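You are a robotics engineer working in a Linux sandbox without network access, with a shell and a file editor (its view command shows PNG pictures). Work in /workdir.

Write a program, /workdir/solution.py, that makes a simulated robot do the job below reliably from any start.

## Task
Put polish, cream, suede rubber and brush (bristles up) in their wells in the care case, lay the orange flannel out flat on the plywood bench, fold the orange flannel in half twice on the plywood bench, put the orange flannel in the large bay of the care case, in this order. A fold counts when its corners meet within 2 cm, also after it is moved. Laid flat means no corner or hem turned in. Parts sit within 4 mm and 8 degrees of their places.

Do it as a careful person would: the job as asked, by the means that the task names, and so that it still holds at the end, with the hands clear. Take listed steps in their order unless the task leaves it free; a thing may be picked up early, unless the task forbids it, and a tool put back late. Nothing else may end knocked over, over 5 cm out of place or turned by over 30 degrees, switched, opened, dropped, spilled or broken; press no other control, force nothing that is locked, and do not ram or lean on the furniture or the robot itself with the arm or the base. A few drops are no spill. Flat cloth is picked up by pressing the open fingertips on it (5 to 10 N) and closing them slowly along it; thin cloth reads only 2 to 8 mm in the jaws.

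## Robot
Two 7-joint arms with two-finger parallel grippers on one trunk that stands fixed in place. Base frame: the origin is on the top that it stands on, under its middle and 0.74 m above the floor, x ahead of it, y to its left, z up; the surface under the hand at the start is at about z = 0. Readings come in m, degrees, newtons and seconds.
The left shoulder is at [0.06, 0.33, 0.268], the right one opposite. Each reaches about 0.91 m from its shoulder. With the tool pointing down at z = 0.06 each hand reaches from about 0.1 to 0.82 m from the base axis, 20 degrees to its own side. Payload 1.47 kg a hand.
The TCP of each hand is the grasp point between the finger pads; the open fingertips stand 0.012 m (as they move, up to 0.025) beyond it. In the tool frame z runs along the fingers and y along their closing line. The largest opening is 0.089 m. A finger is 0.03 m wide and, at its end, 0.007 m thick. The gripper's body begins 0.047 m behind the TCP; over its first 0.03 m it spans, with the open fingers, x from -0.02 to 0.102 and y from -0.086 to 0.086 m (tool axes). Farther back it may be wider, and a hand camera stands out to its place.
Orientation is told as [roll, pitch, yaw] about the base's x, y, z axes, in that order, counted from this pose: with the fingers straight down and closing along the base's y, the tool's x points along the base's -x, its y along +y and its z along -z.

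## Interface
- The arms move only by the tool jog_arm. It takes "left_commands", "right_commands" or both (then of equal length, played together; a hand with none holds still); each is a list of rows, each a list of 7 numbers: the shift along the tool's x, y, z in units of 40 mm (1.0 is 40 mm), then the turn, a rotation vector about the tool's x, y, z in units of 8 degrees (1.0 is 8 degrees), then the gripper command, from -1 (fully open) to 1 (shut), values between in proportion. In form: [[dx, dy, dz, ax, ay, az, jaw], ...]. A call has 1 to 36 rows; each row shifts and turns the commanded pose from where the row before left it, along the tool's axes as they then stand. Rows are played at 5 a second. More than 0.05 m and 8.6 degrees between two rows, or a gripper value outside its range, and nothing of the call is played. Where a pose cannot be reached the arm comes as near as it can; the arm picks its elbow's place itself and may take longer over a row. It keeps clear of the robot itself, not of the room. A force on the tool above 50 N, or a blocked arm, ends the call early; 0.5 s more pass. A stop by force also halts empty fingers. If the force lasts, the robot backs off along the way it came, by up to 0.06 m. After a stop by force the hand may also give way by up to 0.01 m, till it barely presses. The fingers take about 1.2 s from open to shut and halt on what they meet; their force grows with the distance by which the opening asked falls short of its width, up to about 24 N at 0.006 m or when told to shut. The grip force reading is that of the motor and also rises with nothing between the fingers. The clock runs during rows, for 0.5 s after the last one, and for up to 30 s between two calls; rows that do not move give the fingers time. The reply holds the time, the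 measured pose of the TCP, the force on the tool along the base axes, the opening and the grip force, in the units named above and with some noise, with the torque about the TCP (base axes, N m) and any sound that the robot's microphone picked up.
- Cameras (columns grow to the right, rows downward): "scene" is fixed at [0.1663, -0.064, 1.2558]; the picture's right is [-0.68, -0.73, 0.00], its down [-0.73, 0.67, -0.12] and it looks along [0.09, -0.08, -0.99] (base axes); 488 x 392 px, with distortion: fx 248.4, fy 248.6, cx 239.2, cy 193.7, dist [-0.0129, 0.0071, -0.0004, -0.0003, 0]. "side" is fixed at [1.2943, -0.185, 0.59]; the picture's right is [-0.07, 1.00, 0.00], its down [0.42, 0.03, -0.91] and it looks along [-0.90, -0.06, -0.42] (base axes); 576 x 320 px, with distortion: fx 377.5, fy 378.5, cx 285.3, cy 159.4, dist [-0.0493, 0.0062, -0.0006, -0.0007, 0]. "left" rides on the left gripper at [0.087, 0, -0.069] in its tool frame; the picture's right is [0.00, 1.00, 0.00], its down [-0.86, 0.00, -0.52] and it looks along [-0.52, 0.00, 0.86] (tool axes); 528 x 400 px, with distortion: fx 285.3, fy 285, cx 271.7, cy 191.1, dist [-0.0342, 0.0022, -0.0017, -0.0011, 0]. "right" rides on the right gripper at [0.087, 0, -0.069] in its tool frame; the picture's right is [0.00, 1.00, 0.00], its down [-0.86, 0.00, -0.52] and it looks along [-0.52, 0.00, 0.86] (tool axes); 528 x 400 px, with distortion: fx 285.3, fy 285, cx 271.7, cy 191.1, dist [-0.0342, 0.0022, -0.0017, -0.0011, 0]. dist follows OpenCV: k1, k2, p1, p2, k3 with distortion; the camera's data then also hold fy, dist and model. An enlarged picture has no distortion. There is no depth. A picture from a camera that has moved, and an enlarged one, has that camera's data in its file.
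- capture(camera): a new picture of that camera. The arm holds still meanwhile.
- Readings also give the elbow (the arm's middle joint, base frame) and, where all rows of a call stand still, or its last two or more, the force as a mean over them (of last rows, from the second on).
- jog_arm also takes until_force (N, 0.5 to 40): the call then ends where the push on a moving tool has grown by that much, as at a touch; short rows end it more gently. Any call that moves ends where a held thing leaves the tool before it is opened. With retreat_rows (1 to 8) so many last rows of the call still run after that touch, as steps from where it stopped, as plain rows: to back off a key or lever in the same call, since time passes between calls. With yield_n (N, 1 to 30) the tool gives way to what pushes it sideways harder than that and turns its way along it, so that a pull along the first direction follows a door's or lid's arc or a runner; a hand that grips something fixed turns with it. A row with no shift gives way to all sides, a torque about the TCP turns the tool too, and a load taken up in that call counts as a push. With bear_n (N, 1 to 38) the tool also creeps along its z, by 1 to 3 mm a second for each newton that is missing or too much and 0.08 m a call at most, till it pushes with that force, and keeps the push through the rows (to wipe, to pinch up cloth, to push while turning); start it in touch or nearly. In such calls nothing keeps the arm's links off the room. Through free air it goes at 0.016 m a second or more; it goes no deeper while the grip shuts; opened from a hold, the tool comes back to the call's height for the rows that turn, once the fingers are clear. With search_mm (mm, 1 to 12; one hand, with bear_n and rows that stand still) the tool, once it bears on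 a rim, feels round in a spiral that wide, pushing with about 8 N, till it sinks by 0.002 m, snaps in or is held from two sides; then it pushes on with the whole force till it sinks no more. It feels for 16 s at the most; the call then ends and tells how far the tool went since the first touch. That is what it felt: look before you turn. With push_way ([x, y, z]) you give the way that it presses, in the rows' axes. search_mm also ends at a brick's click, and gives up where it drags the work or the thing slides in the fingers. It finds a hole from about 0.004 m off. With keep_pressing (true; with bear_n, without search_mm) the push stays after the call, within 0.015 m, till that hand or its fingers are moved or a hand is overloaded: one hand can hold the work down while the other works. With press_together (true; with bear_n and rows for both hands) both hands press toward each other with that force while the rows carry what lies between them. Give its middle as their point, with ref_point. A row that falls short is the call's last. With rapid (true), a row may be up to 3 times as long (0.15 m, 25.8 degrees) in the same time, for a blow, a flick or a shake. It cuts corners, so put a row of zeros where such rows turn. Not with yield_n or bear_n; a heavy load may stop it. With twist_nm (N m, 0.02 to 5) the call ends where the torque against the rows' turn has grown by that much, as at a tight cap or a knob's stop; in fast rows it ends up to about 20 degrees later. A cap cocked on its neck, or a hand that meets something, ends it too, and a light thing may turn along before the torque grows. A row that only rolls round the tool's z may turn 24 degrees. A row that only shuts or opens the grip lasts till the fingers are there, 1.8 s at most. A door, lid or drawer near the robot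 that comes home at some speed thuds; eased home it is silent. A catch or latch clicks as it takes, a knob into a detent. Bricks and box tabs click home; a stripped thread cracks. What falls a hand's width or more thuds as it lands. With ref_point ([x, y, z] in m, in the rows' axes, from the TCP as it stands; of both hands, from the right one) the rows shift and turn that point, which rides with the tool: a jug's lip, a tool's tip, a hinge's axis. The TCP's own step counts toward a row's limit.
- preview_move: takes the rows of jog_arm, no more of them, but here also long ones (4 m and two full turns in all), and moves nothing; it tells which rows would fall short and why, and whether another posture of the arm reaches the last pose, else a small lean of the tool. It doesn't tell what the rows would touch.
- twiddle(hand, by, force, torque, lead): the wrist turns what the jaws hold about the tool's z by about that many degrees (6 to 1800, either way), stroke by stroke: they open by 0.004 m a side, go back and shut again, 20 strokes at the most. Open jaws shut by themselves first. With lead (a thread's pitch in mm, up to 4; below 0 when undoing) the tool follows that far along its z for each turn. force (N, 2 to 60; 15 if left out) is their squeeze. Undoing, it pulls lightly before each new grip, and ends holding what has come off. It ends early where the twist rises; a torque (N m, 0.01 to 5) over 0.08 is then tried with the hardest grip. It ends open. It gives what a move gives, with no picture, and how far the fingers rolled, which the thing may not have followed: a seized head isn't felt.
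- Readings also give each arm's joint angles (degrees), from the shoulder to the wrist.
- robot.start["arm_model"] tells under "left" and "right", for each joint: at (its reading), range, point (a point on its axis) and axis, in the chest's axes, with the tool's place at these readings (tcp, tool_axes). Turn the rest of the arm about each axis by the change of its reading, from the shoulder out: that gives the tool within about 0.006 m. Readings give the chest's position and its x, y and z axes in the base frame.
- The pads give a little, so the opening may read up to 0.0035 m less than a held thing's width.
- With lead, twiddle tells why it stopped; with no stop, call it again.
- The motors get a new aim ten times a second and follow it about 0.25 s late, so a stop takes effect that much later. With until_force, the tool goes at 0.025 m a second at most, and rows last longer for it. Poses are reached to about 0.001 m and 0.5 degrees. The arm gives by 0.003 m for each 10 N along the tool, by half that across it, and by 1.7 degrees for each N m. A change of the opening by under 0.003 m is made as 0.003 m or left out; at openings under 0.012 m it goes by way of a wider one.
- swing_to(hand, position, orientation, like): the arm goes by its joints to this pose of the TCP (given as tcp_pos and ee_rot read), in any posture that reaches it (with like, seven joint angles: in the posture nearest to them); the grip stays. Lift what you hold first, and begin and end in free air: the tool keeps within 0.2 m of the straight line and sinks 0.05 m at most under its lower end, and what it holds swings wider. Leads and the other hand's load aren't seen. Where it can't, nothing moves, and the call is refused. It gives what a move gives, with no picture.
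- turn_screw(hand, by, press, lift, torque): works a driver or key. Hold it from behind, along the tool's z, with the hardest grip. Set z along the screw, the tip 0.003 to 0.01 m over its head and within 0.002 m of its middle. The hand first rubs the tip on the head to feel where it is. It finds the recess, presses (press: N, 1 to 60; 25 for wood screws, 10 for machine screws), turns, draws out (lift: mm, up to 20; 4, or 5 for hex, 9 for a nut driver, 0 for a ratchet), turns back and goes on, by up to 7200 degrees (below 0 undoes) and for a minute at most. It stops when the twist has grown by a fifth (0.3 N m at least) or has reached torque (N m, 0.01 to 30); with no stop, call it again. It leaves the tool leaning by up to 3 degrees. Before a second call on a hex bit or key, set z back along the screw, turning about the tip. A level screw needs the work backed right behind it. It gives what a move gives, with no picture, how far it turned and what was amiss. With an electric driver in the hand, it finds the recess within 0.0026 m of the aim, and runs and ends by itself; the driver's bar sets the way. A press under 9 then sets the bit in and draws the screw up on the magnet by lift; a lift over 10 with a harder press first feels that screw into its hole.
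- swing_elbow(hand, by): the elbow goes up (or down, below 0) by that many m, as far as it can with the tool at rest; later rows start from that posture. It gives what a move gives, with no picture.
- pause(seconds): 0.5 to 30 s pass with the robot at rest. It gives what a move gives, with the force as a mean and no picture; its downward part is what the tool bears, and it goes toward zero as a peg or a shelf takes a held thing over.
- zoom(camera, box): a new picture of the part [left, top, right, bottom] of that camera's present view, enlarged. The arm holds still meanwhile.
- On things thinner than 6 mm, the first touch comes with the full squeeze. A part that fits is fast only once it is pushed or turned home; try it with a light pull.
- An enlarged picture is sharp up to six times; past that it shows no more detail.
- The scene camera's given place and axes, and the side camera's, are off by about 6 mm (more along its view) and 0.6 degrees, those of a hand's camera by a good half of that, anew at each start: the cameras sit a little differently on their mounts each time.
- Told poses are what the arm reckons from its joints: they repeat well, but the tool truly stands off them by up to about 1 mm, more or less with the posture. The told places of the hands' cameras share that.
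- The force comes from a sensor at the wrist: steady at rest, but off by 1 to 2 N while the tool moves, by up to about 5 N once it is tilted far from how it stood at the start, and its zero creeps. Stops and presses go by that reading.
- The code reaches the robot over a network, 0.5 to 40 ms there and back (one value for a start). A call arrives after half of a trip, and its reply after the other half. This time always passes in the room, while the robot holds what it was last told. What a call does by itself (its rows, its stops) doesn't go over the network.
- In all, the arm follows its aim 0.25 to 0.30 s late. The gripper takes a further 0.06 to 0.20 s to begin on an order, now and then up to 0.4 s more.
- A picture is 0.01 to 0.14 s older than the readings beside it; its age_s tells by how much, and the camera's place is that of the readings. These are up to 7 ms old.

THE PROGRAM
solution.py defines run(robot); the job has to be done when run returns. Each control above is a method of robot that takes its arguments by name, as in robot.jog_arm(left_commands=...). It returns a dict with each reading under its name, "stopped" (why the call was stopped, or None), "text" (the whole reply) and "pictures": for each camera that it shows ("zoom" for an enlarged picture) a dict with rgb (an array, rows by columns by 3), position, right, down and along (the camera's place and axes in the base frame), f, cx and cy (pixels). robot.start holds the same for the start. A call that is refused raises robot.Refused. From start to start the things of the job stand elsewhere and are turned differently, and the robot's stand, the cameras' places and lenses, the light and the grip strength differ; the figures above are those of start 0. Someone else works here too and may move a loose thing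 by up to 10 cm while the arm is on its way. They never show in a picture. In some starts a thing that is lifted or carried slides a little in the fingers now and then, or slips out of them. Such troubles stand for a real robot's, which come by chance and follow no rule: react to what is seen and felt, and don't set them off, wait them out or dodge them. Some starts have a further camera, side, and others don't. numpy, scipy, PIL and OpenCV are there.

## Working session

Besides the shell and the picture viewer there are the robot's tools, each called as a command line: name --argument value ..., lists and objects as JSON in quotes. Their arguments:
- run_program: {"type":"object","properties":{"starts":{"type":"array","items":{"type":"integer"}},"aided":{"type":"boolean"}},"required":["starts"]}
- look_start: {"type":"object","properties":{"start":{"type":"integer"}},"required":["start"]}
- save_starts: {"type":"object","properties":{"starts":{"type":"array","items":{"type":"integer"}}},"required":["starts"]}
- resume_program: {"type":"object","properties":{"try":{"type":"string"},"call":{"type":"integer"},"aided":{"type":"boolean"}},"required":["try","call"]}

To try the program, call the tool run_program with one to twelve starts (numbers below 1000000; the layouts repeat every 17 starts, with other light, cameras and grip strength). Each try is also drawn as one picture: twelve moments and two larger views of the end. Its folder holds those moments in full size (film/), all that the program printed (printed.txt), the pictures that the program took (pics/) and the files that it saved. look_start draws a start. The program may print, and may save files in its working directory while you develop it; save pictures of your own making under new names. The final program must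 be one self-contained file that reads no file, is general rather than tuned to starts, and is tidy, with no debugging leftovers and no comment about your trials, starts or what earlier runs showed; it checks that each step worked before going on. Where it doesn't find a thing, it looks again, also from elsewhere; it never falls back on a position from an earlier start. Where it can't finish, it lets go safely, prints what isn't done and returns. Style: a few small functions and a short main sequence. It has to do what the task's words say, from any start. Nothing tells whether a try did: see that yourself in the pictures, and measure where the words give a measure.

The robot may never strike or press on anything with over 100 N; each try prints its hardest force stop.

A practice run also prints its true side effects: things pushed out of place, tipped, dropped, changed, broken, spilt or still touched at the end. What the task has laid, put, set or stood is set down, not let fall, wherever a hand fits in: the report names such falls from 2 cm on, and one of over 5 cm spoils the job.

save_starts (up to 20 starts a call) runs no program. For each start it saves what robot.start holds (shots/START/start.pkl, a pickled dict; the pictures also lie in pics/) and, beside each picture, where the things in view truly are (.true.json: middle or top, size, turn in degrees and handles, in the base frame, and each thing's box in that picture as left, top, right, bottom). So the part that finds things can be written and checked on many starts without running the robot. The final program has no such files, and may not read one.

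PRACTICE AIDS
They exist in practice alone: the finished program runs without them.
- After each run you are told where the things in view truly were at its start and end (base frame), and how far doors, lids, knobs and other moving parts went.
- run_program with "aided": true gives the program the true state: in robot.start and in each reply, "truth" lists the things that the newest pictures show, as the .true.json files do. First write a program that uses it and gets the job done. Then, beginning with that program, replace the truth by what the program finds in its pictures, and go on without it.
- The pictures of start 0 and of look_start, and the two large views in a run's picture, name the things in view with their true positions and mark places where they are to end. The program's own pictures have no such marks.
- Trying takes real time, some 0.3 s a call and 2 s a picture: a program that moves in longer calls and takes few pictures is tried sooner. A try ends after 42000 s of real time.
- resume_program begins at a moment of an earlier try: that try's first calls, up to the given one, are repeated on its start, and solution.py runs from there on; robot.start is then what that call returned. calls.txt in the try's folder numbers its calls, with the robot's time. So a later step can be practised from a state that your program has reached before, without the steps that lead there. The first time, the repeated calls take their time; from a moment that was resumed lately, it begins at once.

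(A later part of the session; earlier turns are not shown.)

```bash
cd /workdir; sed -n '331,$p' src/p6.py; cat dev/d2.py; cat dev/mk.sh; cat dev/cq.sh
```

```text
# ---------------------------------------------------------------- folding the flannel

HALF = (FLANNEL - PINCH) / 2  # what hangs below a pinch on the middle line
LAY = [(-0.08, HALF + 0.03), (-0.08, HALF + 0.008), (-0.01, HALF - 0.025), (0.045, HALF - 0.07), (0.09, 0.025),
       (0.12, 0.008)]
OVERHANG, CLEAR = 0.024, 0.004  # of the cloth's hem and of the lower fingertip, beyond the bench's edge
LOOSE_SIDE = 0.015  # from the middle of the strip's end toward its loose corners
SPRING = 0.003  # by which a fold draws its upper half back
FLIP = np.array([(0.03, 0.025, 45), (0.2, 0.075, 25), (0.5, 0.115, 0), (0.75, 0.08, -20), (0.94, 0.032, -15),
                 (1, 0.011, 0)])  # part of the way, height, lean


def fold_once(arms, site, flannel):
    """Lifts the flannel by its middle line, so that its halves hang together, and draws them down on to the bench."""
    (x, y, yaw), _ = rectangle(flannel.outline)
    yaw = wrap(yaw, 90)
    spots = {hand: Tip([x, y, 0] + (FLANNEL / 2 - MARGIN) * heading(yaw + 90 * side), yaw) for hand, side in SIDE.items()}
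    hung = hang_up(arms, spots, site.place, LAY)
    if not hung:
        raise Mishap
    go(arms, hem_way(site.place, *hung, LAY[1:]), step=0.01, rest=2)
    pin(arms, 0)
    unpin(arms, 0)


def slide_to_edge(arms, site, flannel, folds, way):
    """Slides the flannel till the side that faces this way juts over the cut corner. Returns it and the far side."""
    for _ in range(5):
        if not has_shape(flannel, folds, True):
            break
        way += wrap(flannel.yaw - way, 90)
        hem, far = end_of(flannel, way), end_of(flannel, way + 180)
        droop = max(0, FLANNEL / folds + 0.003 - norm(hem.at - far.at))
        hem, aim = hem._replace(at=hem.at + droop * heading(way)), site.edge + OVERHANG * heading(OUT)
        off, spin = (hem.at - aim) @ turn(OUT * UP), wrap(OUT - hem.into)
        if (np.abs(off[:2]) < [0.0035, 0.008]).all() and abs(spin) < 3.5:
            return hem, far
        goal = aim - turn(spin * UP) @ (hem.at - flannel.middle) - 0.025 * (abs(spin) > 90) * heading(OUT)
        drag(arms, {"left": (flannel.middle, goal)}, [flannel.yaw, flannel.yaw + 90], 0.07, spin)
        flannel, way = find_flannel(arms, site.case, goal), OUT
    raise Mishap


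def grip_faces(arms, site, hem, least):
    """Brings one finger up from below the jutting hem and shuts the other on it. Returns how deep it holds it."""
    out, depth = heading(hem.into), (hem.at - site.edge) @ heading(OUT) - CLEAR
    way = [with_finger_still(touching(hem.at + (beyond - depth) * out + z * UP, hem.into + 90, 0, 50, hem.into + 180), jaw, UP)
           for beyond, z, jaw in ((0.035, 0.1, 0.06), (0.035, -0.032, 0.06), (0, -0.032, 0.06), (0, -0.012, 0.045),
                                  (0, 0.002, 0.03), (0, 0.005, 0.009), (0, 0.005, 0))]
    if not (arms.travel({"left": way[0]}) and arms.can_go({"left": way[1:]})):
        raise Mishap
    go(arms, {"left": way[1]}, step=0.02)
    go(arms, {"left": way[2]}, step=0.012, rest=2)
    go(arms, {"left": way[3:]}, step=0.006, rest=5)
    if arms.width("left") < least:
        arms.move({"left": way[-2::-1]}, step=0.012)
        raise Mishap
    arms.holding.add("left")
    return depth


def fold_again(arms, site, flannel):
    """Grips one end of the strip at the bench's cut corner and turns it over on to the other end."""
    hem, far = slide_to_edge(arms, site, flannel, 1, OUT + wrap(flannel.yaw - OUT, 180))
    hem, far = (side._replace(at=side.at + LOOSE_SIDE * heading(side.into + way)) for side, way in ((hem, 90), (far, -90)))
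    depth = grip_faces(arms, site, hem, 0.0019)
    start, end = hem.at - depth * heading(hem.into), far.at - (depth - SPRING) * heading(far.into)
    facing = [hem.into + part * wrap(far.into + 180 - hem.into) for part in FLIP[:, 0]]
    go(arms, {"left": [touching(start + part * (end - start) + z * UP, way + 90, 0, lean, way + 180)
                       for (part, z, lean), way in zip(FLIP, facing)]}, step=0.012, rest=2)
    pin(arms, far.into)
    unpin(arms, far.into)


def put_in_bay(arms, site, flannel):
    """Grips the four hems at the bench's cut corner, carries the flannel over and lays it in the large bay."""
    hem, far = slide_to_edge(arms, site, flannel, 2, OUT + 180)
    depth = grip_faces(arms, site, hem, 0.0036)
    case = find_case(arms, site.case, ["right"])
    arms.travel({})
    body, yaw = norm(hem.at - far.at) - depth, case[2]
    end = in_case(case, np.add(BAY, [0, (body - depth) / 2]), CASE_FLOOR)
    way = [touching(hem.at - (depth + back) * heading(OUT) + z * UP, OUT + 90, 0, lean, OUT + 180)
           for back, z, lean in ((0.005, 0.03, 45), (0.04, 0.1, 25), (0.08, 0.19, 10))]
    way += [touching(end + y * heading(yaw + 90) + z * UP, yaw + 180, 0, lean, yaw - 90) for y, z, lean in (
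        (0.05, body + 0.07, 25), (0.01 - body, body + 0.05, 35), (-0.005 - body, body + 0.015, 35),
        (0.025 - body, body - 0.015, 35), (-0.03, 0.04, 25), (0, 0.012, 20))]
    go(arms, {"left": way[:3]}, step=0.012)
    go(arms, {"left": way[3:6]}, step=0.015, rest=4)
    go(arms, {"left": way[6:]}, step=0.01, rest=2, until_force=10)
    arms.holding.clear()
    arms.move({"left": [with_finger_still(way[-1], jaw, UP) for jaw in (0.01, 0.02, 0.03)]}, rest=2)
    arms.move({"left": [shifted(arms.at["left"], y * heading(yaw + 90) + z * UP) for y, z in ((0.02, 0.004), (0.026, 0.055))]},
              step=0.008)


def lies_in_bay(flannel, case):
    local = (flannel.outline - in_case(case, BAY, 0)) @ turn(case[2] * UP)
    return np.abs(local[:, :2]).max() < 0.105


def folds_seen(flannel, case, before):
    """How often the flannel on the bench is folded: once more than before, or still as often. None if it is untidy."""
    if on_case(flannel.outline, case).mean() > 0.1:
        return None
    states = [(0, False)] if before is None else [(min(before + 1, 2), False), (before, before > 0)]
    return next((folds for folds, jutting in states if has_shape(flannel, folds, jutting)), None)


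def pack_flannel(arms, case):
    """Lays the flannel flat, folds it twice and puts it in the bay, looking at it after each step."""
    site, folds = find_site(arms, case), None
    guess = site.place
    for _ in range(36):
        if folds == 2:
            site = site._replace(case=find_case(arms, site.case))
        flannel = find_flannel(arms, site.case, guess)
        if folds == 2 and lies_in_bay(flannel, site.case) and has_shape(flannel, 2, True):
            return
        folds = folds_seen(flannel, site.case, folds)
        try:
            if folds is None:
                guess = site.place
                flatten(arms, site, flannel)
            else:
                guess = [site.place + [0.06, 0, 0], site.edge - 0.19 * heading(OUT), in_case(site.case, BAY, 0)][folds]
                [fold_once, fold_again, put_in_bay][folds](arms, site, flannel)
        except Mishap:
            let_go(arms)
    raise Unfinished("the flannel does not lie folded in the large bay")


# ---------------------------------------------------------------- the job

def run(robot):
    arms = Arms(robot)
    try:
        pack_flannel(arms, pack_parts(arms))
    except (Unfinished, robot.Refused) as reason:
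        let_go(arms)
        print("Not finished:", reason)
    arms.travel({})
import traceback
FILM=[]
def tr(): return TRUTH.get('orange flannel')
def corners(): return np.array(tr()['own_corners']) if tr() else np.zeros((4,3))
def keep(im,tag):
    im=im.copy(); cv2.putText(im,tag,(3,im.shape[0]-8),0,0.7*im.shape[0]/330,(255,255,255),2); cv2.imwrite('f%02d.jpg'%len(FILM),im[...,::-1]); FILM.append(tag)
def truth_text():
    if not tr(): return ''
    C=corners(); o=tr()['lies_open']; g=sorted(round(1000*norm(C[i]-C[j])) for i,j in itertools.combinations(range(4),2))
    if 0.4<o<0.6 and g[1]<70:
        P=sorted(itertools.combinations(range(4),2),key=lambda p:norm(C[p[0]]-C[p[1]]))[:2]; P.sort(key=lambda p:-C[p[0]][1])
        return 'open %.2f top-low %s'%(o,[(np.sign(C[j][2]-C[i][2]+1e-6)*(C[j]-C[i])*1000).round().astype(int).tolist() for i,j in P])
    if g[-1]<70: return 'open %.2f G %d %s'%(o,g[-1],np.c_[((C-C.mean(0))@turn(45*UP))[:,:2]*1000,C[:,2]*1000].round().astype(int).tolist())
    return 'open %.2f g %s z %s'%(o,g[:2],(C[:,2]*1000).round().astype(int).tolist())
LASTF=[None]
_fi=flannel_in
def flannel_in(picture,middle,half,case):
    r=_fi(picture,middle,half,case); LASTF[0]=(picture,middle,r); return r
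def show(tag):
    picture,middle,r=LASTF[0]
    if r is None: keep(picture['rgb'],tag+' none'); return
    half=max(0.12,r.size[0]*0.68); plan,pl=from_above(picture,r.middle+0.002*UP,half,half/165); im=plan['rgb'].copy(); px=lambda q:tuple(((q-pl[0,0])[:2]/(half/165)).round().astype(int).tolist())
    if tr():
        for i,k in enumerate(on_plane(picture,project(picture,corners()),0.002)): cv2.circle(im,px(k),3,(0,255,255),1)
    for t in r.tips[:6]: cv2.putText(im,'%.0f'%t.doubt,px(t.at-0.012*heading(t.into)),0,0.5,(255,255,255),1)
    n=len(FILM); keep(im,'%d %s %.2f'%(n,tag,tr()['lies_open'] if tr() else 0)); pickle.dump((picture,tr(),middle),open('top_%02d%s.pkl'%(n,tag),'wb'))
    log('#%d %s t%.0f'%(n,tag,ARMS[0].robot.clock),(r.size*1000).round().astype(int).tolist(),'dent %.0f r%.0f s%.0f'%(r.dent*1000,r.ridge*100,r.share*100),[k for k in range(3) if has_shape(r,k)],truth_text())
_ff=find_flannel
def find_flannel(*a):
    r=_ff(*a); show('f')
    if len(FILM)>LIMIT or ARMS[0].robot.clock>TMAX: raise Unfinished('practice limit')
    return r
LIMIT=40; TMAX=1500
_sc=second_grips
def second_grips(*a):
    r=_sc(*a); show('k'); log('  ',[round(1000*norm(s.at-a[1])) for s,_ in r]); return r
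_trl=trail
def trail(arms,end,yaw):
    r=_trl(arms,end,yaw); log('   T%d'%(yaw-Y0[0]) if r else '   noT'); return r
Y0=[0]
_fg=first_grip
def first_grip(*a):
    r=_fg(*a); Y0[0]=r[0]; return r
def mishap_logged(name):
    f=globals()[name]
    def g(*a):
        log(name) if name!='flatten' else 0
        try: return f(*a)
        except Mishap as e:
            tb=traceback.extract_tb(e.__traceback__); log('  MISHAP t%.0f'%ARMS[0].robot.clock,'>'.join('%s:%d'%(t.name,t.lineno) for t in tb[1:] if t.name!='g'),[a[0].width(h) for h in SIDE]); raise
    globals()[name]=g
for _n in ('flatten','fold_once','fold_again','put_in_bay'): mishap_logged(_n)
_pi=pinch
_pr=press
Z={}
def press(arms,poses,f):
    _pr(arms,poses,f); Z.clear(); Z.update({h[0]+('%d'%round(float(norm(arms.at[h][4:6]))/12) if norm(arms.at[h][4:6])>6 else ''):round(1000*float(standing(arms.at[h])),1) for h in poses})
def pinch(arms,poses,*a):
    r=None
    try: r=_pi(arms,poses,*a); return r
    finally: log('   pinch' if r else '   NOPINCH',' '.join('%s=%s'%z for z in Z.items()),[round(1000*arms.width(h),1) for h in poses if arms.width(h)<0.03])
_sq=squeeze
def squeeze(arms,hands,jaws,force):
    _sq(arms,hands,jaws,force)
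    if force==8 and min(arms.width(h) for h in hands)<=PLEAT: log('   empty%d'%(jaws[0]*1000),[round(1000*arms.width(h),1) for h in hands])
_st=stretch
def stretch(arms,s,m):
    r=_st(arms,s,m)
    if abs(r-0.26)>0.008: log('   sp %.0f>%.0f'%(1000*s,1000*r))
    return r
_sp=spread
def spread(arms,spots,middle,ending,*a):
    r=_sp(arms,spots,middle,ending,*a)
    if r and ending is OVER_EDGE: log('   EDGE')
    return r
_pn=pin
def pin(a,w):
    _pn(a,w)
_be=begin
def begin(arms,o):
    r=_be(arms,o)
    if r is None: log('   no plan',{h:len(x) for h,x in o.items()})
    return r
_fs=find_site
def find_site(arms,case):
    r=_fs(arms,case); c=np.array(TRUTH['wooden care case']['centre']) if 'wooden care case' in TRUTH else np.r_[case[:2]-[0,0.1],0]
    log('site',case.round(3),'edge err out/along',((r.edge-c-[0.1005,0.5675,0])@turn(45*UP)*1000)[:2].round(1),'front err %.1f'%(1000*(r.place[0]+FRONT-c[0]-0.155)),'cast',arms.cast,'mount',arms.mount); return r
_gf=grip_faces
def grip_faces(arms,*a): r=_gf(arms,*a); log('   faces',arms.width('left'),arms.force('left')); return r
_run=run
def run(robot):
    _run(robot); log('END t%.0f'%ARMS[0].robot.clock,truth_text())
#!/bin/bash
cd /workdir; cat src/p*.py dev/dbg.py "$@" > solution.py; python -c "import ast;ast.parse(open('solution.py').read())"
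#!/bin/bash
# cq.sh RUN [extra grep -v]: compact cloth log
cd /workdir; dev/cl.sh $1 "REFUSED|POSTURE|^site|no travel|${2:-^zzz}" | sed 's/stopped in row.*left the tool.*/left the tool/; s/:[0-9]*>/>/g; s/ open / /; s/ dent / d/; s/ f t/ t/; s/ g \[.*//; s/ k t[0-9]* .*\] \(0\.[0-9]*\).*/k/; s/^\(  SHORT t [0-9.]* [a-z]*\).*/\1/; s/ \[\] / /' | tr '\n' ' ' | sed 's/#\([0-9]*\) t/\n#\1 t/g; s/==/\n==/g; s/  */ /g' | sed 's/ \[\[[-0-9][^ ]*\]\]\]*//; s/ top-low//; s/faces \([0-9.]*\) \[[^]]*\]/faces \1/; s/NOPINCH /x/g; s/ \[\]//g; s/pinch //g; s/ s[0-9]* / /; s/fold_once\|fold_again\|put_in_bay//'; echo
```

```bash
cd /workdir; cat dev/ed.py dev/off.py dev/heaps.py dev/ds.py dev/only.py dev/dbg.py dev/cl.sh dev/g.py; ls /tmp/ds.pkl; nproc; free -m
```

```text
def sub(f,a,b):
    f='/workdir/'+f; s=open(f).read(); assert s.count(a)==1,(f,a,s.count(a)); open(f,'w').write(s.replace(a,b))
def between(f,a,b,new):
    f='/workdir/'+f; s=open(f).read(); i=s.index(a); j=s.index(b,i+1) if b else len(s); open(f,'w').write(s[:i]+new+s[j:])
import os,sys,pickle,glob,json,time
sys.path.insert(0,'/workdir/dev')
from view import grid
for _f in sorted(glob.glob('/workdir/src/p*.py')): exec(open(_f).read())
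np.set_printoptions(precision=3, suppress=True, linewidth=200)
def loadpic(f):
    j=json.load(open(f[:-4]+'.json')); p={k:(np.array(v) if isinstance(v,list) else v) for k,v in j.items()}; p['rgb']=cv2.imread(f)[...,::-1].copy(); p['cast']=np.zeros(3); return p
exec(open('/workdir/dev/off.py').read())
import re
H={}
for f in sorted(glob.glob('/workdir/runs/0[45]*_start*/top_00f.pkl')):
    run,n=re.search(r'(\d+)_start(\d+)',f).groups()
    d=pickle.load(open(f,'rb'))
    if d[1] and d[1]['lies_open']<0.35 and int(run) in (47,50,52,55,56,57,59): H.setdefault(int(n)%17,[]).append((f,)+tuple(d))
def fl(p,t,m):
    c=np.array([0.392,-0.3,0]); return flannel_in(p,m,0.3,c)
def draw(p,t,r,half=0.135,px=300):
    plan,pl=from_above(p,r.middle+0.002*UP,half,2*half/px); im=plan['rgb'].copy(); P=lambda q:tuple(((q-pl[0,0])[:2]/(2*half/px)).round().astype(int).tolist())
    C=np.array(t['own_corners'])
    for i,k in enumerate(on_plane(p,project(p,C),0.002)): cv2.circle(im,P(k),3,(0,255,255),1); cv2.putText(im,'abcd'[i],P(k+[0.004,0,0]),0,0.5,(0,255,255),1)
    for q in r.tips[:6]: cv2.putText(im,'%.0f'%q.doubt,P(q.at-0.014*heading(q.into)-[0.005,0,0]),0,0.45,(255,255,255),1)
    return im,P
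if __name__=='__main__':
    print({k:len(v) for k,v in sorted(H.items())}); ims=[]
    for k in sorted(H):
        f,p,t,m=H[k][-1][:4]; r=fl(p,t,m); im,P=draw(p,t,r); cv2.putText(im,'%d (%.2f %.2f)'%(k,*r.middle[:2]),(3,292),0,0.6,(255,255,255),2); ims.append(im)
    grid(ims,6,300,300)
exec(open('/workdir/dev/off.py').read())
import re
D=[]
for f in sorted(glob.glob('/workdir/runs/0[45]*_start*/top_*.pkl')):
    try: p,t,m=pickle.load(open(f,'rb'))[:3]
    except Exception: continue
    if not t or t['lies_open']>0.76 or 'cast' not in p: continue
    C=np.array(t['own_corners']); g=sorted(norm(C[i]-C[j]) for i,j in itertools.combinations(range(4),2))
    if g[1]<0.03: continue
    mask,places,st=orange_in(p,m,0.3,np.array([0.392,-0.06,0]))
    if mask is None: continue
    o=outline_of(mask,places); inner=ndimage.binary_erosion(mask,iterations=3); tips=tips_of(o,places[inner],st[inner])
    K=on_plane(p,project(p,C),0.002); rg,gb,lg=colours(from_above(p,m,0.3,PITCH)[0],0.8)
    ys,xs=np.nonzero(mask); sl=(slice(max(0,ys.min()-25),ys.max()+25),slice(max(0,xs.min()-25),xs.max()+25))
    D.append(dict(f=f,o=o,tips=[tuple(q) for q in tips],K=K,C=C,open=t['lies_open'],org=places[sl][0,0].copy(),mask=mask[sl].copy(),st=st[sl].astype('f2'),rg=rg[sl].astype('f2'),gb=gb[sl].astype('f2'),lg=lg[sl].astype('f2')))
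pickle.dump(D,open('/tmp/ds.pkl','wb')); print(len(D))
TMAX=640
def pack_parts(arms):
    case=find_case(arms)
    for hand in SIDE: calibrate(arms,hand,case)
    return case
TMAX=560
_fo=fold_once
def fold_once(*a): raise Unfinished('flat')
import builtins, pickle
np.set_printoptions(precision=4, suppress=True, linewidth=200)
_log=open('log.txt','w')
def log(*a): builtins.print(*a,file=_log,flush=True)
TRUTH={}
class Spy:
    def __init__(s,r):
        s.r=r; s.start=r.start; s.Refused=r.Refused; s.clock=0; TRUTH.update({t['name']:t for t in r.start.get('truth',[])})
    def __getattr__(s,n):
        def f(**kw):
            try: o=getattr(s.r,n)(**kw)
            except s.Refused as e: log('  REFUSED t',s.clock,n,kw.get('hand'),np.round(kw.get('position',0),2),str(e)[:160]); raise
            pass; TRUTH.update({t['name']:t for t in o.get('truth',[])}); s.clock=o.get('clock',s.clock)
            if o.get('stopped') and 'until_force' not in kw and 'search_mm' not in kw: log('  STOP t',s.clock,o['stopped'][:100],n,{k:v for k,v in kw.items() if 'commands' not in k},[o[h+'_joint angles'] for h in SIDE])
            if n=='swing_to' and np.abs(np.array(o[kw['hand']+'_joint angles'])-kw['like']).max()>15: log('  POSTURE',kw['hand'],np.round(kw['position'],2),np.round(kw['like']),o[kw['hand']+'_joint angles'])
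            return o
        return f
_move=Arms.move
def _m(s,way,*a,**kw):
    ok=_move(s,way,*a,**kw)
    for h,w in way.items():
        e=s.at[h]-np.atleast_2d(w)[-1]
        if not s.last['stopped'] and 'bear_n' not in kw and (norm(e[:3])>0.007 or norm(e[3:6])>2.5): log('  SHORT t',s.last['clock'],h,np.atleast_2d(w)[-1],e,s.last[h+'_joint angles'],s.last[h+'_ft_force'],s.last['text'][:200].split('clock')[0])
    return ok
Arms.move=_m
def traced(name,fmt):
    f=globals()[name]
    def g(*a,**k):
        r=f(*a,**k)
        try: log(name,'t=%.0f'%(ARMS[0].last['clock']),fmt(r,*a))
        except Exception as e: log(name,'fmt error',repr(e))
        return r
    globals()[name]=g
ARMS=[]
_init=Arms.__init__
def _i(s,r): _init(s,Spy(r)); ARMS.append(s)
Arms.__init__=_i
TN={'polish':'red polish tin','cream':'blue cream jar','rubber':'grey suede rubber','brush':'shoe brush'}
_on=outline_near
NF=[0]
def outline_near(name,picture,place,within):
    r=_on(name,picture,place,within)
    if r is None: NF[0]+=1; log('  no outline',name,NF[0]); pickle.dump((name,picture,place),open('fail%d.pkl'%NF[0],'wb'))
    return r
_tr=Arms.travel
def _t(s,goals,*a):
    r=_tr(s,goals,*a)
    if not r: log('  no travel t',s.last['clock'],{h:p[:6].round(2).tolist() for h,p in goals.items()})
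    return r
Arms.travel=_t
def terr(n,m):
    t=TRUTH.get(TN[n]); return ((m-t['centre'])*1e3).round(1).tolist()+[t['tilt']] if t else None
_feel=Arms.feel
def _f(s,h,*a): z=s.at[h].copy(); _feel(s,h,*a); log('  feel',((s.at[h]-z)[:3]*1e3).round(1),s.last['text'][:160].split('clock')[0].strip())
Arms.feel=_f
traced('measure_part',lambda r,a,n,p,c:(n,r and (r[0].round(3).tolist(),round(tilt(r[1][:,2])),terr(n,r[0]))))
traced('approach',lambda r,a,n,pl:'%s %s %s of %d'%(r[0],r[1][:6].round(2).tolist(),r[2][3:6].round(0),len(pl)))
traced('still_there',lambda r,p,n,pt:bool(r))
traced('case_still_at',lambda r,p,c:(r,r or pickle.dump((p,c),open('case%.0f.pkl'%ARMS[0].last['clock'],'wb'))))
traced('pick',lambda r,a,h,g,w:(r,a.width(h)))
_bo=back_off
def back_off(arms,hand,jaw): log('  release at',arms.at[hand][:3],arms.force(hand),arms.width(hand)); _bo(arms,hand,jaw)
#!/bin/bash
# cl.sh RUN [grep -v pattern]: the cloth part of the logs
cd /workdir; for d in runs/$1_start*; do echo "== ${d##*_}"; (grep -q '^site' $d/log.txt && sed -n '/^site/,$p' $d/log.txt || tail -5 $d/log.txt) | sed 's/np.float64//g; s/array//g; s/<genexpr>:[0-9]*>//; s/ cast .*//; s/, /,/g' | grep -v -E "${2:-^zzz}" | cut -c1-150; done
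import sys,glob,cv2; sys.path.insert(0,'/workdir/dev')
from view import grid
F=[]
for a in sys.argv[3:]:
    run,nums=a.split(':'); F+=['/workdir/runs/%s/f%02d.jpg'%(run,int(n)) for n in nums.split(',')]
w=int(sys.argv[2]); grid([cv2.imread(f)[...,::-1] for f in F],int(sys.argv[1]),w,w)
/tmp/ds.pkl
2
               total        used        free      shared  buff/cache   available
Mem:            3984         343        3423          13         440        3641
Swap:              0           0           0
```

```bash
cd /workdir; cat src/p4.py
```

```text
# ---------------------------------------------------------------- packing the parts

GRIP_HEIGHTS = {"polish": 0.0155, "cream": 0.024, "rubber": 0.0135, "brush": 0.0085}  # of the fingertips
CARRY_HEIGHT = 0.066  # of a carried part's underside
BOARD = [-0.055, -0.1, 0.34, 0.38, BOARD_TOP]  # blocks in the case's frame: middle, size, top
CASE_BLOCKS = [BOARD, [0, 0, 0.2, 0.14, INSERT_TOP], [0, -0.1, 0.21, 0.35, CASE_FLOOR],
               *([x, -0.1, 0.007, 0.35, 0.042] for x in (-0.1015, 0.1015)),
               *([0, y, 0.21, 0.007, 0.042] for y in (-0.2715, -0.0725, 0.0715))]


def solids(case, parts):
    """(middle, axes, size, is round) of all that a finger must not hit."""
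    blocks = [(in_case(case, (x, y), 0), turn(case[2] * UP), np.array([long, wide, 2 * top]), False)
              for x, y, long, wide, top in CASE_BLOCKS]
    return blocks + [(middle, frame, SIZES[name], name in LIDS) for name, (middle, frame) in parts.items()]


def clearance(p, things):
    """The least distance of the fingers and the gripper's body from these solids and the bench."""
    end, half = tip_length(p[6]), p[6] / 2
    fingers = [[x, side * (half + thick), end - back] for x in np.linspace(-0.015, 0.015, 5) for side in (-1, 1)
               for thick, back in ((0, 0), (0.007, 0), (0.007, 0.008), (0.015, 0.01), (0.016, 0.02), (0.02, 0.035))]
    body = list(itertools.product((-0.02, 0.04, 0.1), (-0.02, 0.02), [-0.047])) + [(0, -.07, -.04), (0, .07, -.04)]
    points = p[:3] + np.r_[fingers, body] @ axes(p).T
    least = points[:, 2].min()
    for middle, frame, size, is_round in things:
        local = np.abs((points - middle) @ frame)
        if is_round:
            local[:, :2] = np.c_[norm(local[:, :2]), np.zeros(len(local))]
        beyond = local - size / 2
        least = min(least, (norm(np.maximum(beyond, 0)) + np.minimum(beyond.max(1), 0)).min())
    return least


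def closing_lines(name, frame):
    """(direction, width) of each nearly level line along which the jaws can shut on a part."""
    if name in BLOCKS:
        return [(line, size) for line, size in zip(frame.T, SIZES[name]) if size < 0.07 and abs(line[2]) < 0.6]
    lying = tilt(frame[:, 2]) > 50
    return [(line, SIZES[name][0]) for line in ([unit(np.cross(frame[:, 2], UP))] if lying else RING[:24:3] @ frame.T)]


def grips(name, middle, frame):
    """Yields (fingertips' middle, fingers' direction, closing line, width, direction to be turned up, cost)."""
    size = SIZES[name]
    tops = [top for top in ([frame[:, 2], -frame[:, 2]] if name == "rubber" else [frame[:, 2]]) if tilt(top) < 125]
    for top, (line, width) in itertools.product(tops, closing_lines(name, frame)):
        sunk = min(0.003, 0.7 * size.min() - 0.02)
        if tilt(top) <= 50:
            shifts, rolls = ((0, -0.03, 0.03), (0, -18, 18)) if name == "brush" else ([0], [0])
            for lean, shift, roll in itertools.product((0, -14, 14, -26, 26), shifts, rolls):
                along, rolled = turn(line * lean) @ -top, turn(frame[:, 0] * roll)  # the jaws roll it as they shut
                edge = np.cross(line, along)
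                higher = 0.01 * edge * np.sign(edge @ top) * abs(lean / 26) ** 0.5 + 0.0002 * abs(roll) * top
                tip = middle + rolled @ (top * (GRIP_HEIGHTS[name] - size[2] / 2) + higher + shift * frame[:, 0])
                cost = 0.0004 * abs(lean) + 0.2 * abs(shift) + 0.001 * abs(roll)
                yield tip, rolled @ along, rolled @ line, width, rolled @ top, cost
            continue
        down = -unit(UP - line[2] * line)
        if abs(line @ top) < 0.5:  # turned upright between the jaws, or nearly
            for lean, short in ((38, 0), (45, 0), (52, 0), (45, 0.35), (55, 0.35), (62, 0.35)):
                along = turn(line * np.sign(line @ np.cross(top, UP)) * lean) @ -top
                yield middle + sunk * along, along, line, width, unit(top + short * UP), 0.01 * short
        elif name == "brush":  # tipped so far that it settles on its back
            yield middle + sunk * down, down, line, width, unit(top - down), 0
        for lean in (0, -25, 25):  # only moved to where there is more room
            along = turn(line * lean) @ down
            yield middle + sunk * along, along, line, width, UP, 0.1 + 0.0004 * abs(lean)


def reaches(hand, tcp, tool, jaw, things):
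    """Yields (merit, pose) for each winding of the wrist that has room for this place of the tool."""
    p = pose_of(tcp, tool, jaw)
    free = clearance(p, things)
    for yaw in wrist_yaws(hand, p[3], 360) if free > -0.006 else []:
        p = np.r_[p[:3], yaw, p[4:]]
        margin = min(room({**PARK, hand: q}) for q in (p, lifted(drawn_back(p, 0.07))))
        if margin > 0:
            yield min(margin, 0.025) + 5 * min(free, 0.004) + 10 * min(free, 0), p


def half_height(name, frame):
    upward = np.abs(frame[2]) * SIZES[name] / 2
    return upward.sum() if name in BLOCKS else norm(upward[:2]) + upward[2]


def carry_way(grip, release):
    """The poses of a low carry: straight up, across, and straight down to just above the place."""
    height = max(max(grip[2], release[2]) + 0.03, release[2] - CASE_FLOOR + CARRY_HEIGHT)
    return [np.r_[p[:2], height, p[3:6], 0] for p in (grip, release)] + [with_jaw(shifted(release, 0.015 * UP), 0)]


def carry_plans(name, part, targets, things):
    """(hand, pose at the grip, pose at the release, width) of ways to bring a part to a target, the best first."""
    middle, frame = part
    options = [(merit - cost, hand, p, width, up) for tip, along, line, width, up, cost in grips(name, *part)
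               for across, hand in itertools.product((line, -line), SIDE) for merit, p in reaches(
                   hand, tip - along * tip_length(width), np.c_[np.cross(across, along), across, along],
                   width + 0.016, things)]
    plans = []
    for merit, hand, p, width, up in sorted(options, key=lambda option: -option[0])[:60]:
        level, ends = turn(unit(np.cross(up, UP)) * tilt(up)), []
        for floor, yaw in targets:
            carry = turn((yaw - bearing(level @ frame[:, 0])) * UP) @ level
            tcp = floor + UP * half_height(name, carry @ frame) + carry @ (p[:3] - middle)
            only_moved = up is UP  # then a quarter turn gives the next grip a new chance
            ends += [(more - 0.00004 * abs(abs(q[3] - p[3]) - 90 * only_moved), q)
                     for more, q in reaches(hand, tcp, carry @ axes(p), width + 0.005, things)]
        plans += [(merit + more, hand, p, q, width) for more, q in sorted(ends, key=lambda end: -end[0])[:1]]
        if len(plans) == 20:
            break
    return [plan[1:] for plan in sorted(plans, key=lambda plan: -plan[0])]


def approach(arms, name, plans):
    """Takes a hand up to the part for the first plan that the robot can follow through. Returns that plan."""
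    for hand, grip, release, width in plans:
        way = {hand: [grip, *carry_way(grip, release), release, drawn_back(release, 0.04)]}
        if way_room(way) > 0 and arms.travel({hand: with_jaw(drawn_back(grip, 0.07), OPEN)}) and arms.can_go(way):
            return hand, grip, release, width
    raise Unfinished(f"no hand has room to move the {name}")


def back_off(arms, hand, jaw):
    """Opens the jaws to this width and draws the hand back along its fingers."""
    arms.move({hand: with_jaw(arms.at[hand], jaw)}, rest=1)
    arms.move({hand: drawn_back(arms.at[hand], 0.04)}, step=0.015)


def still_there(picture, name, part):
    found = outline_near(name, picture, part[0], 0.05)
    return found and np.abs(outline_misfit(name, *part, [(picture, found[0])])).mean() < 2.5


def pick(arms, hand, grip, width):
    """Goes down round a part and grips it. Backs off if the way is blocked or the width is wrong."""
    arms.move({hand: drawn_back(grip, 0.035)}, step=0.015, rest=2)
    if arms.move({hand: grip}, step=0.01, until_force=6) or norm((arms.at[hand] - grip)[:3]) < 0.003:
        arms.move({hand: with_jaw(arms.at[hand], 0)}, rest=2)
        if abs(arms.width(hand) - width) < 0.007:
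            return True
    back_off(arms, hand, max(grip[6], arms.width(hand) + 0.008))
    return False


def lower(arms, hand, release, case=None):
    """Carries the gripped part low to its place and lowers it till it stands; into a well if the case is given."""
    *across, above = carry_way(arms.at[hand], release)
    if not arms.move({hand: across}, step=0.025) or case is not None and not case_still_at(arms.picture(hand), case):
        return False
    if arms.move({hand: above}, step=0.01, until_force=5):
        arms.move({hand: with_jaw(shifted(release, -0.003 * UP), 0)}, step=0.003, until_force=4)
    if case is not None and 0.0055 < arms.at[hand][2] - release[2] < 0.014:
        arms.feel(hand, 6, 4)
    return arms.at[hand][2] - release[2] < 0.0055


def set_down(arms, hand, grip, release, case):
    """Sets the gripped part down at its place, or else back where it was. Returns the pose at which it let go."""
    if not lower(arms, hand, release, case) and arms.width(hand) > 0.01:
        lower(arms, hand, grip)
        arms.move({hand: shifted(arms.at[hand], -0.1 * UP)}, until_force=3)
    let_go = arms.at[hand]
    back_off(arms, hand, max(arms.width(hand) + 0.006, release[6]))
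    return let_go


def is_seated(name, part, case):
    middle, frame = part
    off = middle - in_case(case, WELLS[name], CASE_FLOOR + SIZES[name][2] / 2)
    askew = abs(wrap(bearing(frame[:, 0]) - case[2] - 90, 180)) if name in BLOCKS else 0
    return norm(off[:2]) < 0.0035 and abs(off[2]) < 0.004 and abs(frame[2, 2]) > 0.995 and askew < 6


def targets_for(name, frame, case):
    """(point of the floor, yaw) for a level part in its well, or for a tilted one in the large bay."""
    if abs(frame[2, 2]) > 0.995:
        yaws = (90, 270) if name in BLOCKS else range(0, 360, 15)
        return True, [(in_case(case, WELLS[name], CASE_FLOOR), case[2] + yaw) for yaw in yaws]
    return False, [(in_case(case, np.add(BAY, [-0.01, 0.01]), CASE_FLOOR), yaw) for yaw in range(0, 360, 30)]


def pack(arms, name, parts, case):
    """Seats a part in its well, first standing it up in the large bay if need be. Returns the case's place."""
    doubted = None
    for _ in range(12):
        part = parts[name]
        if is_seated(name, part, case) or is_seated(name, part, case := find_case(arms, case)):
            return case
        to_well, targets = targets_for(name, part[1], case)
        things = solids(case, {other: place for other, place in parts.items() if other != name})
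        hand, grip, release, width = approach(arms, name, carry_plans(name, part, targets, things))
        unmoved = doubted is not None and norm(doubted - part[0]) < 0.004
        if not (unmoved or still_there(arms.picture(hand), name, part)):
            doubted = part[0]
        elif pick(arms, hand, grip, width):
            let_go = set_down(arms, hand, grip, release, case if to_well else None)
            parts[name] = np.r_[fingertips(let_go)[:2], 0.03], part[1]
        parts[name] = find_part(arms, name, parts, case)
    raise Unfinished(f"the {name} is not in its well")


def pack_parts(arms):
    """Finds the case and the parts and seats them in the task's order. Returns the case's place."""
    case = find_case(arms)
    for hand in SIDE:
        calibrate(arms, hand, case)
    parts = {}
    for name in WELLS:
        parts[name] = find_part(arms, name, parts, case)
    for name in WELLS:
        case = pack(arms, name, parts, case)
    return case
```

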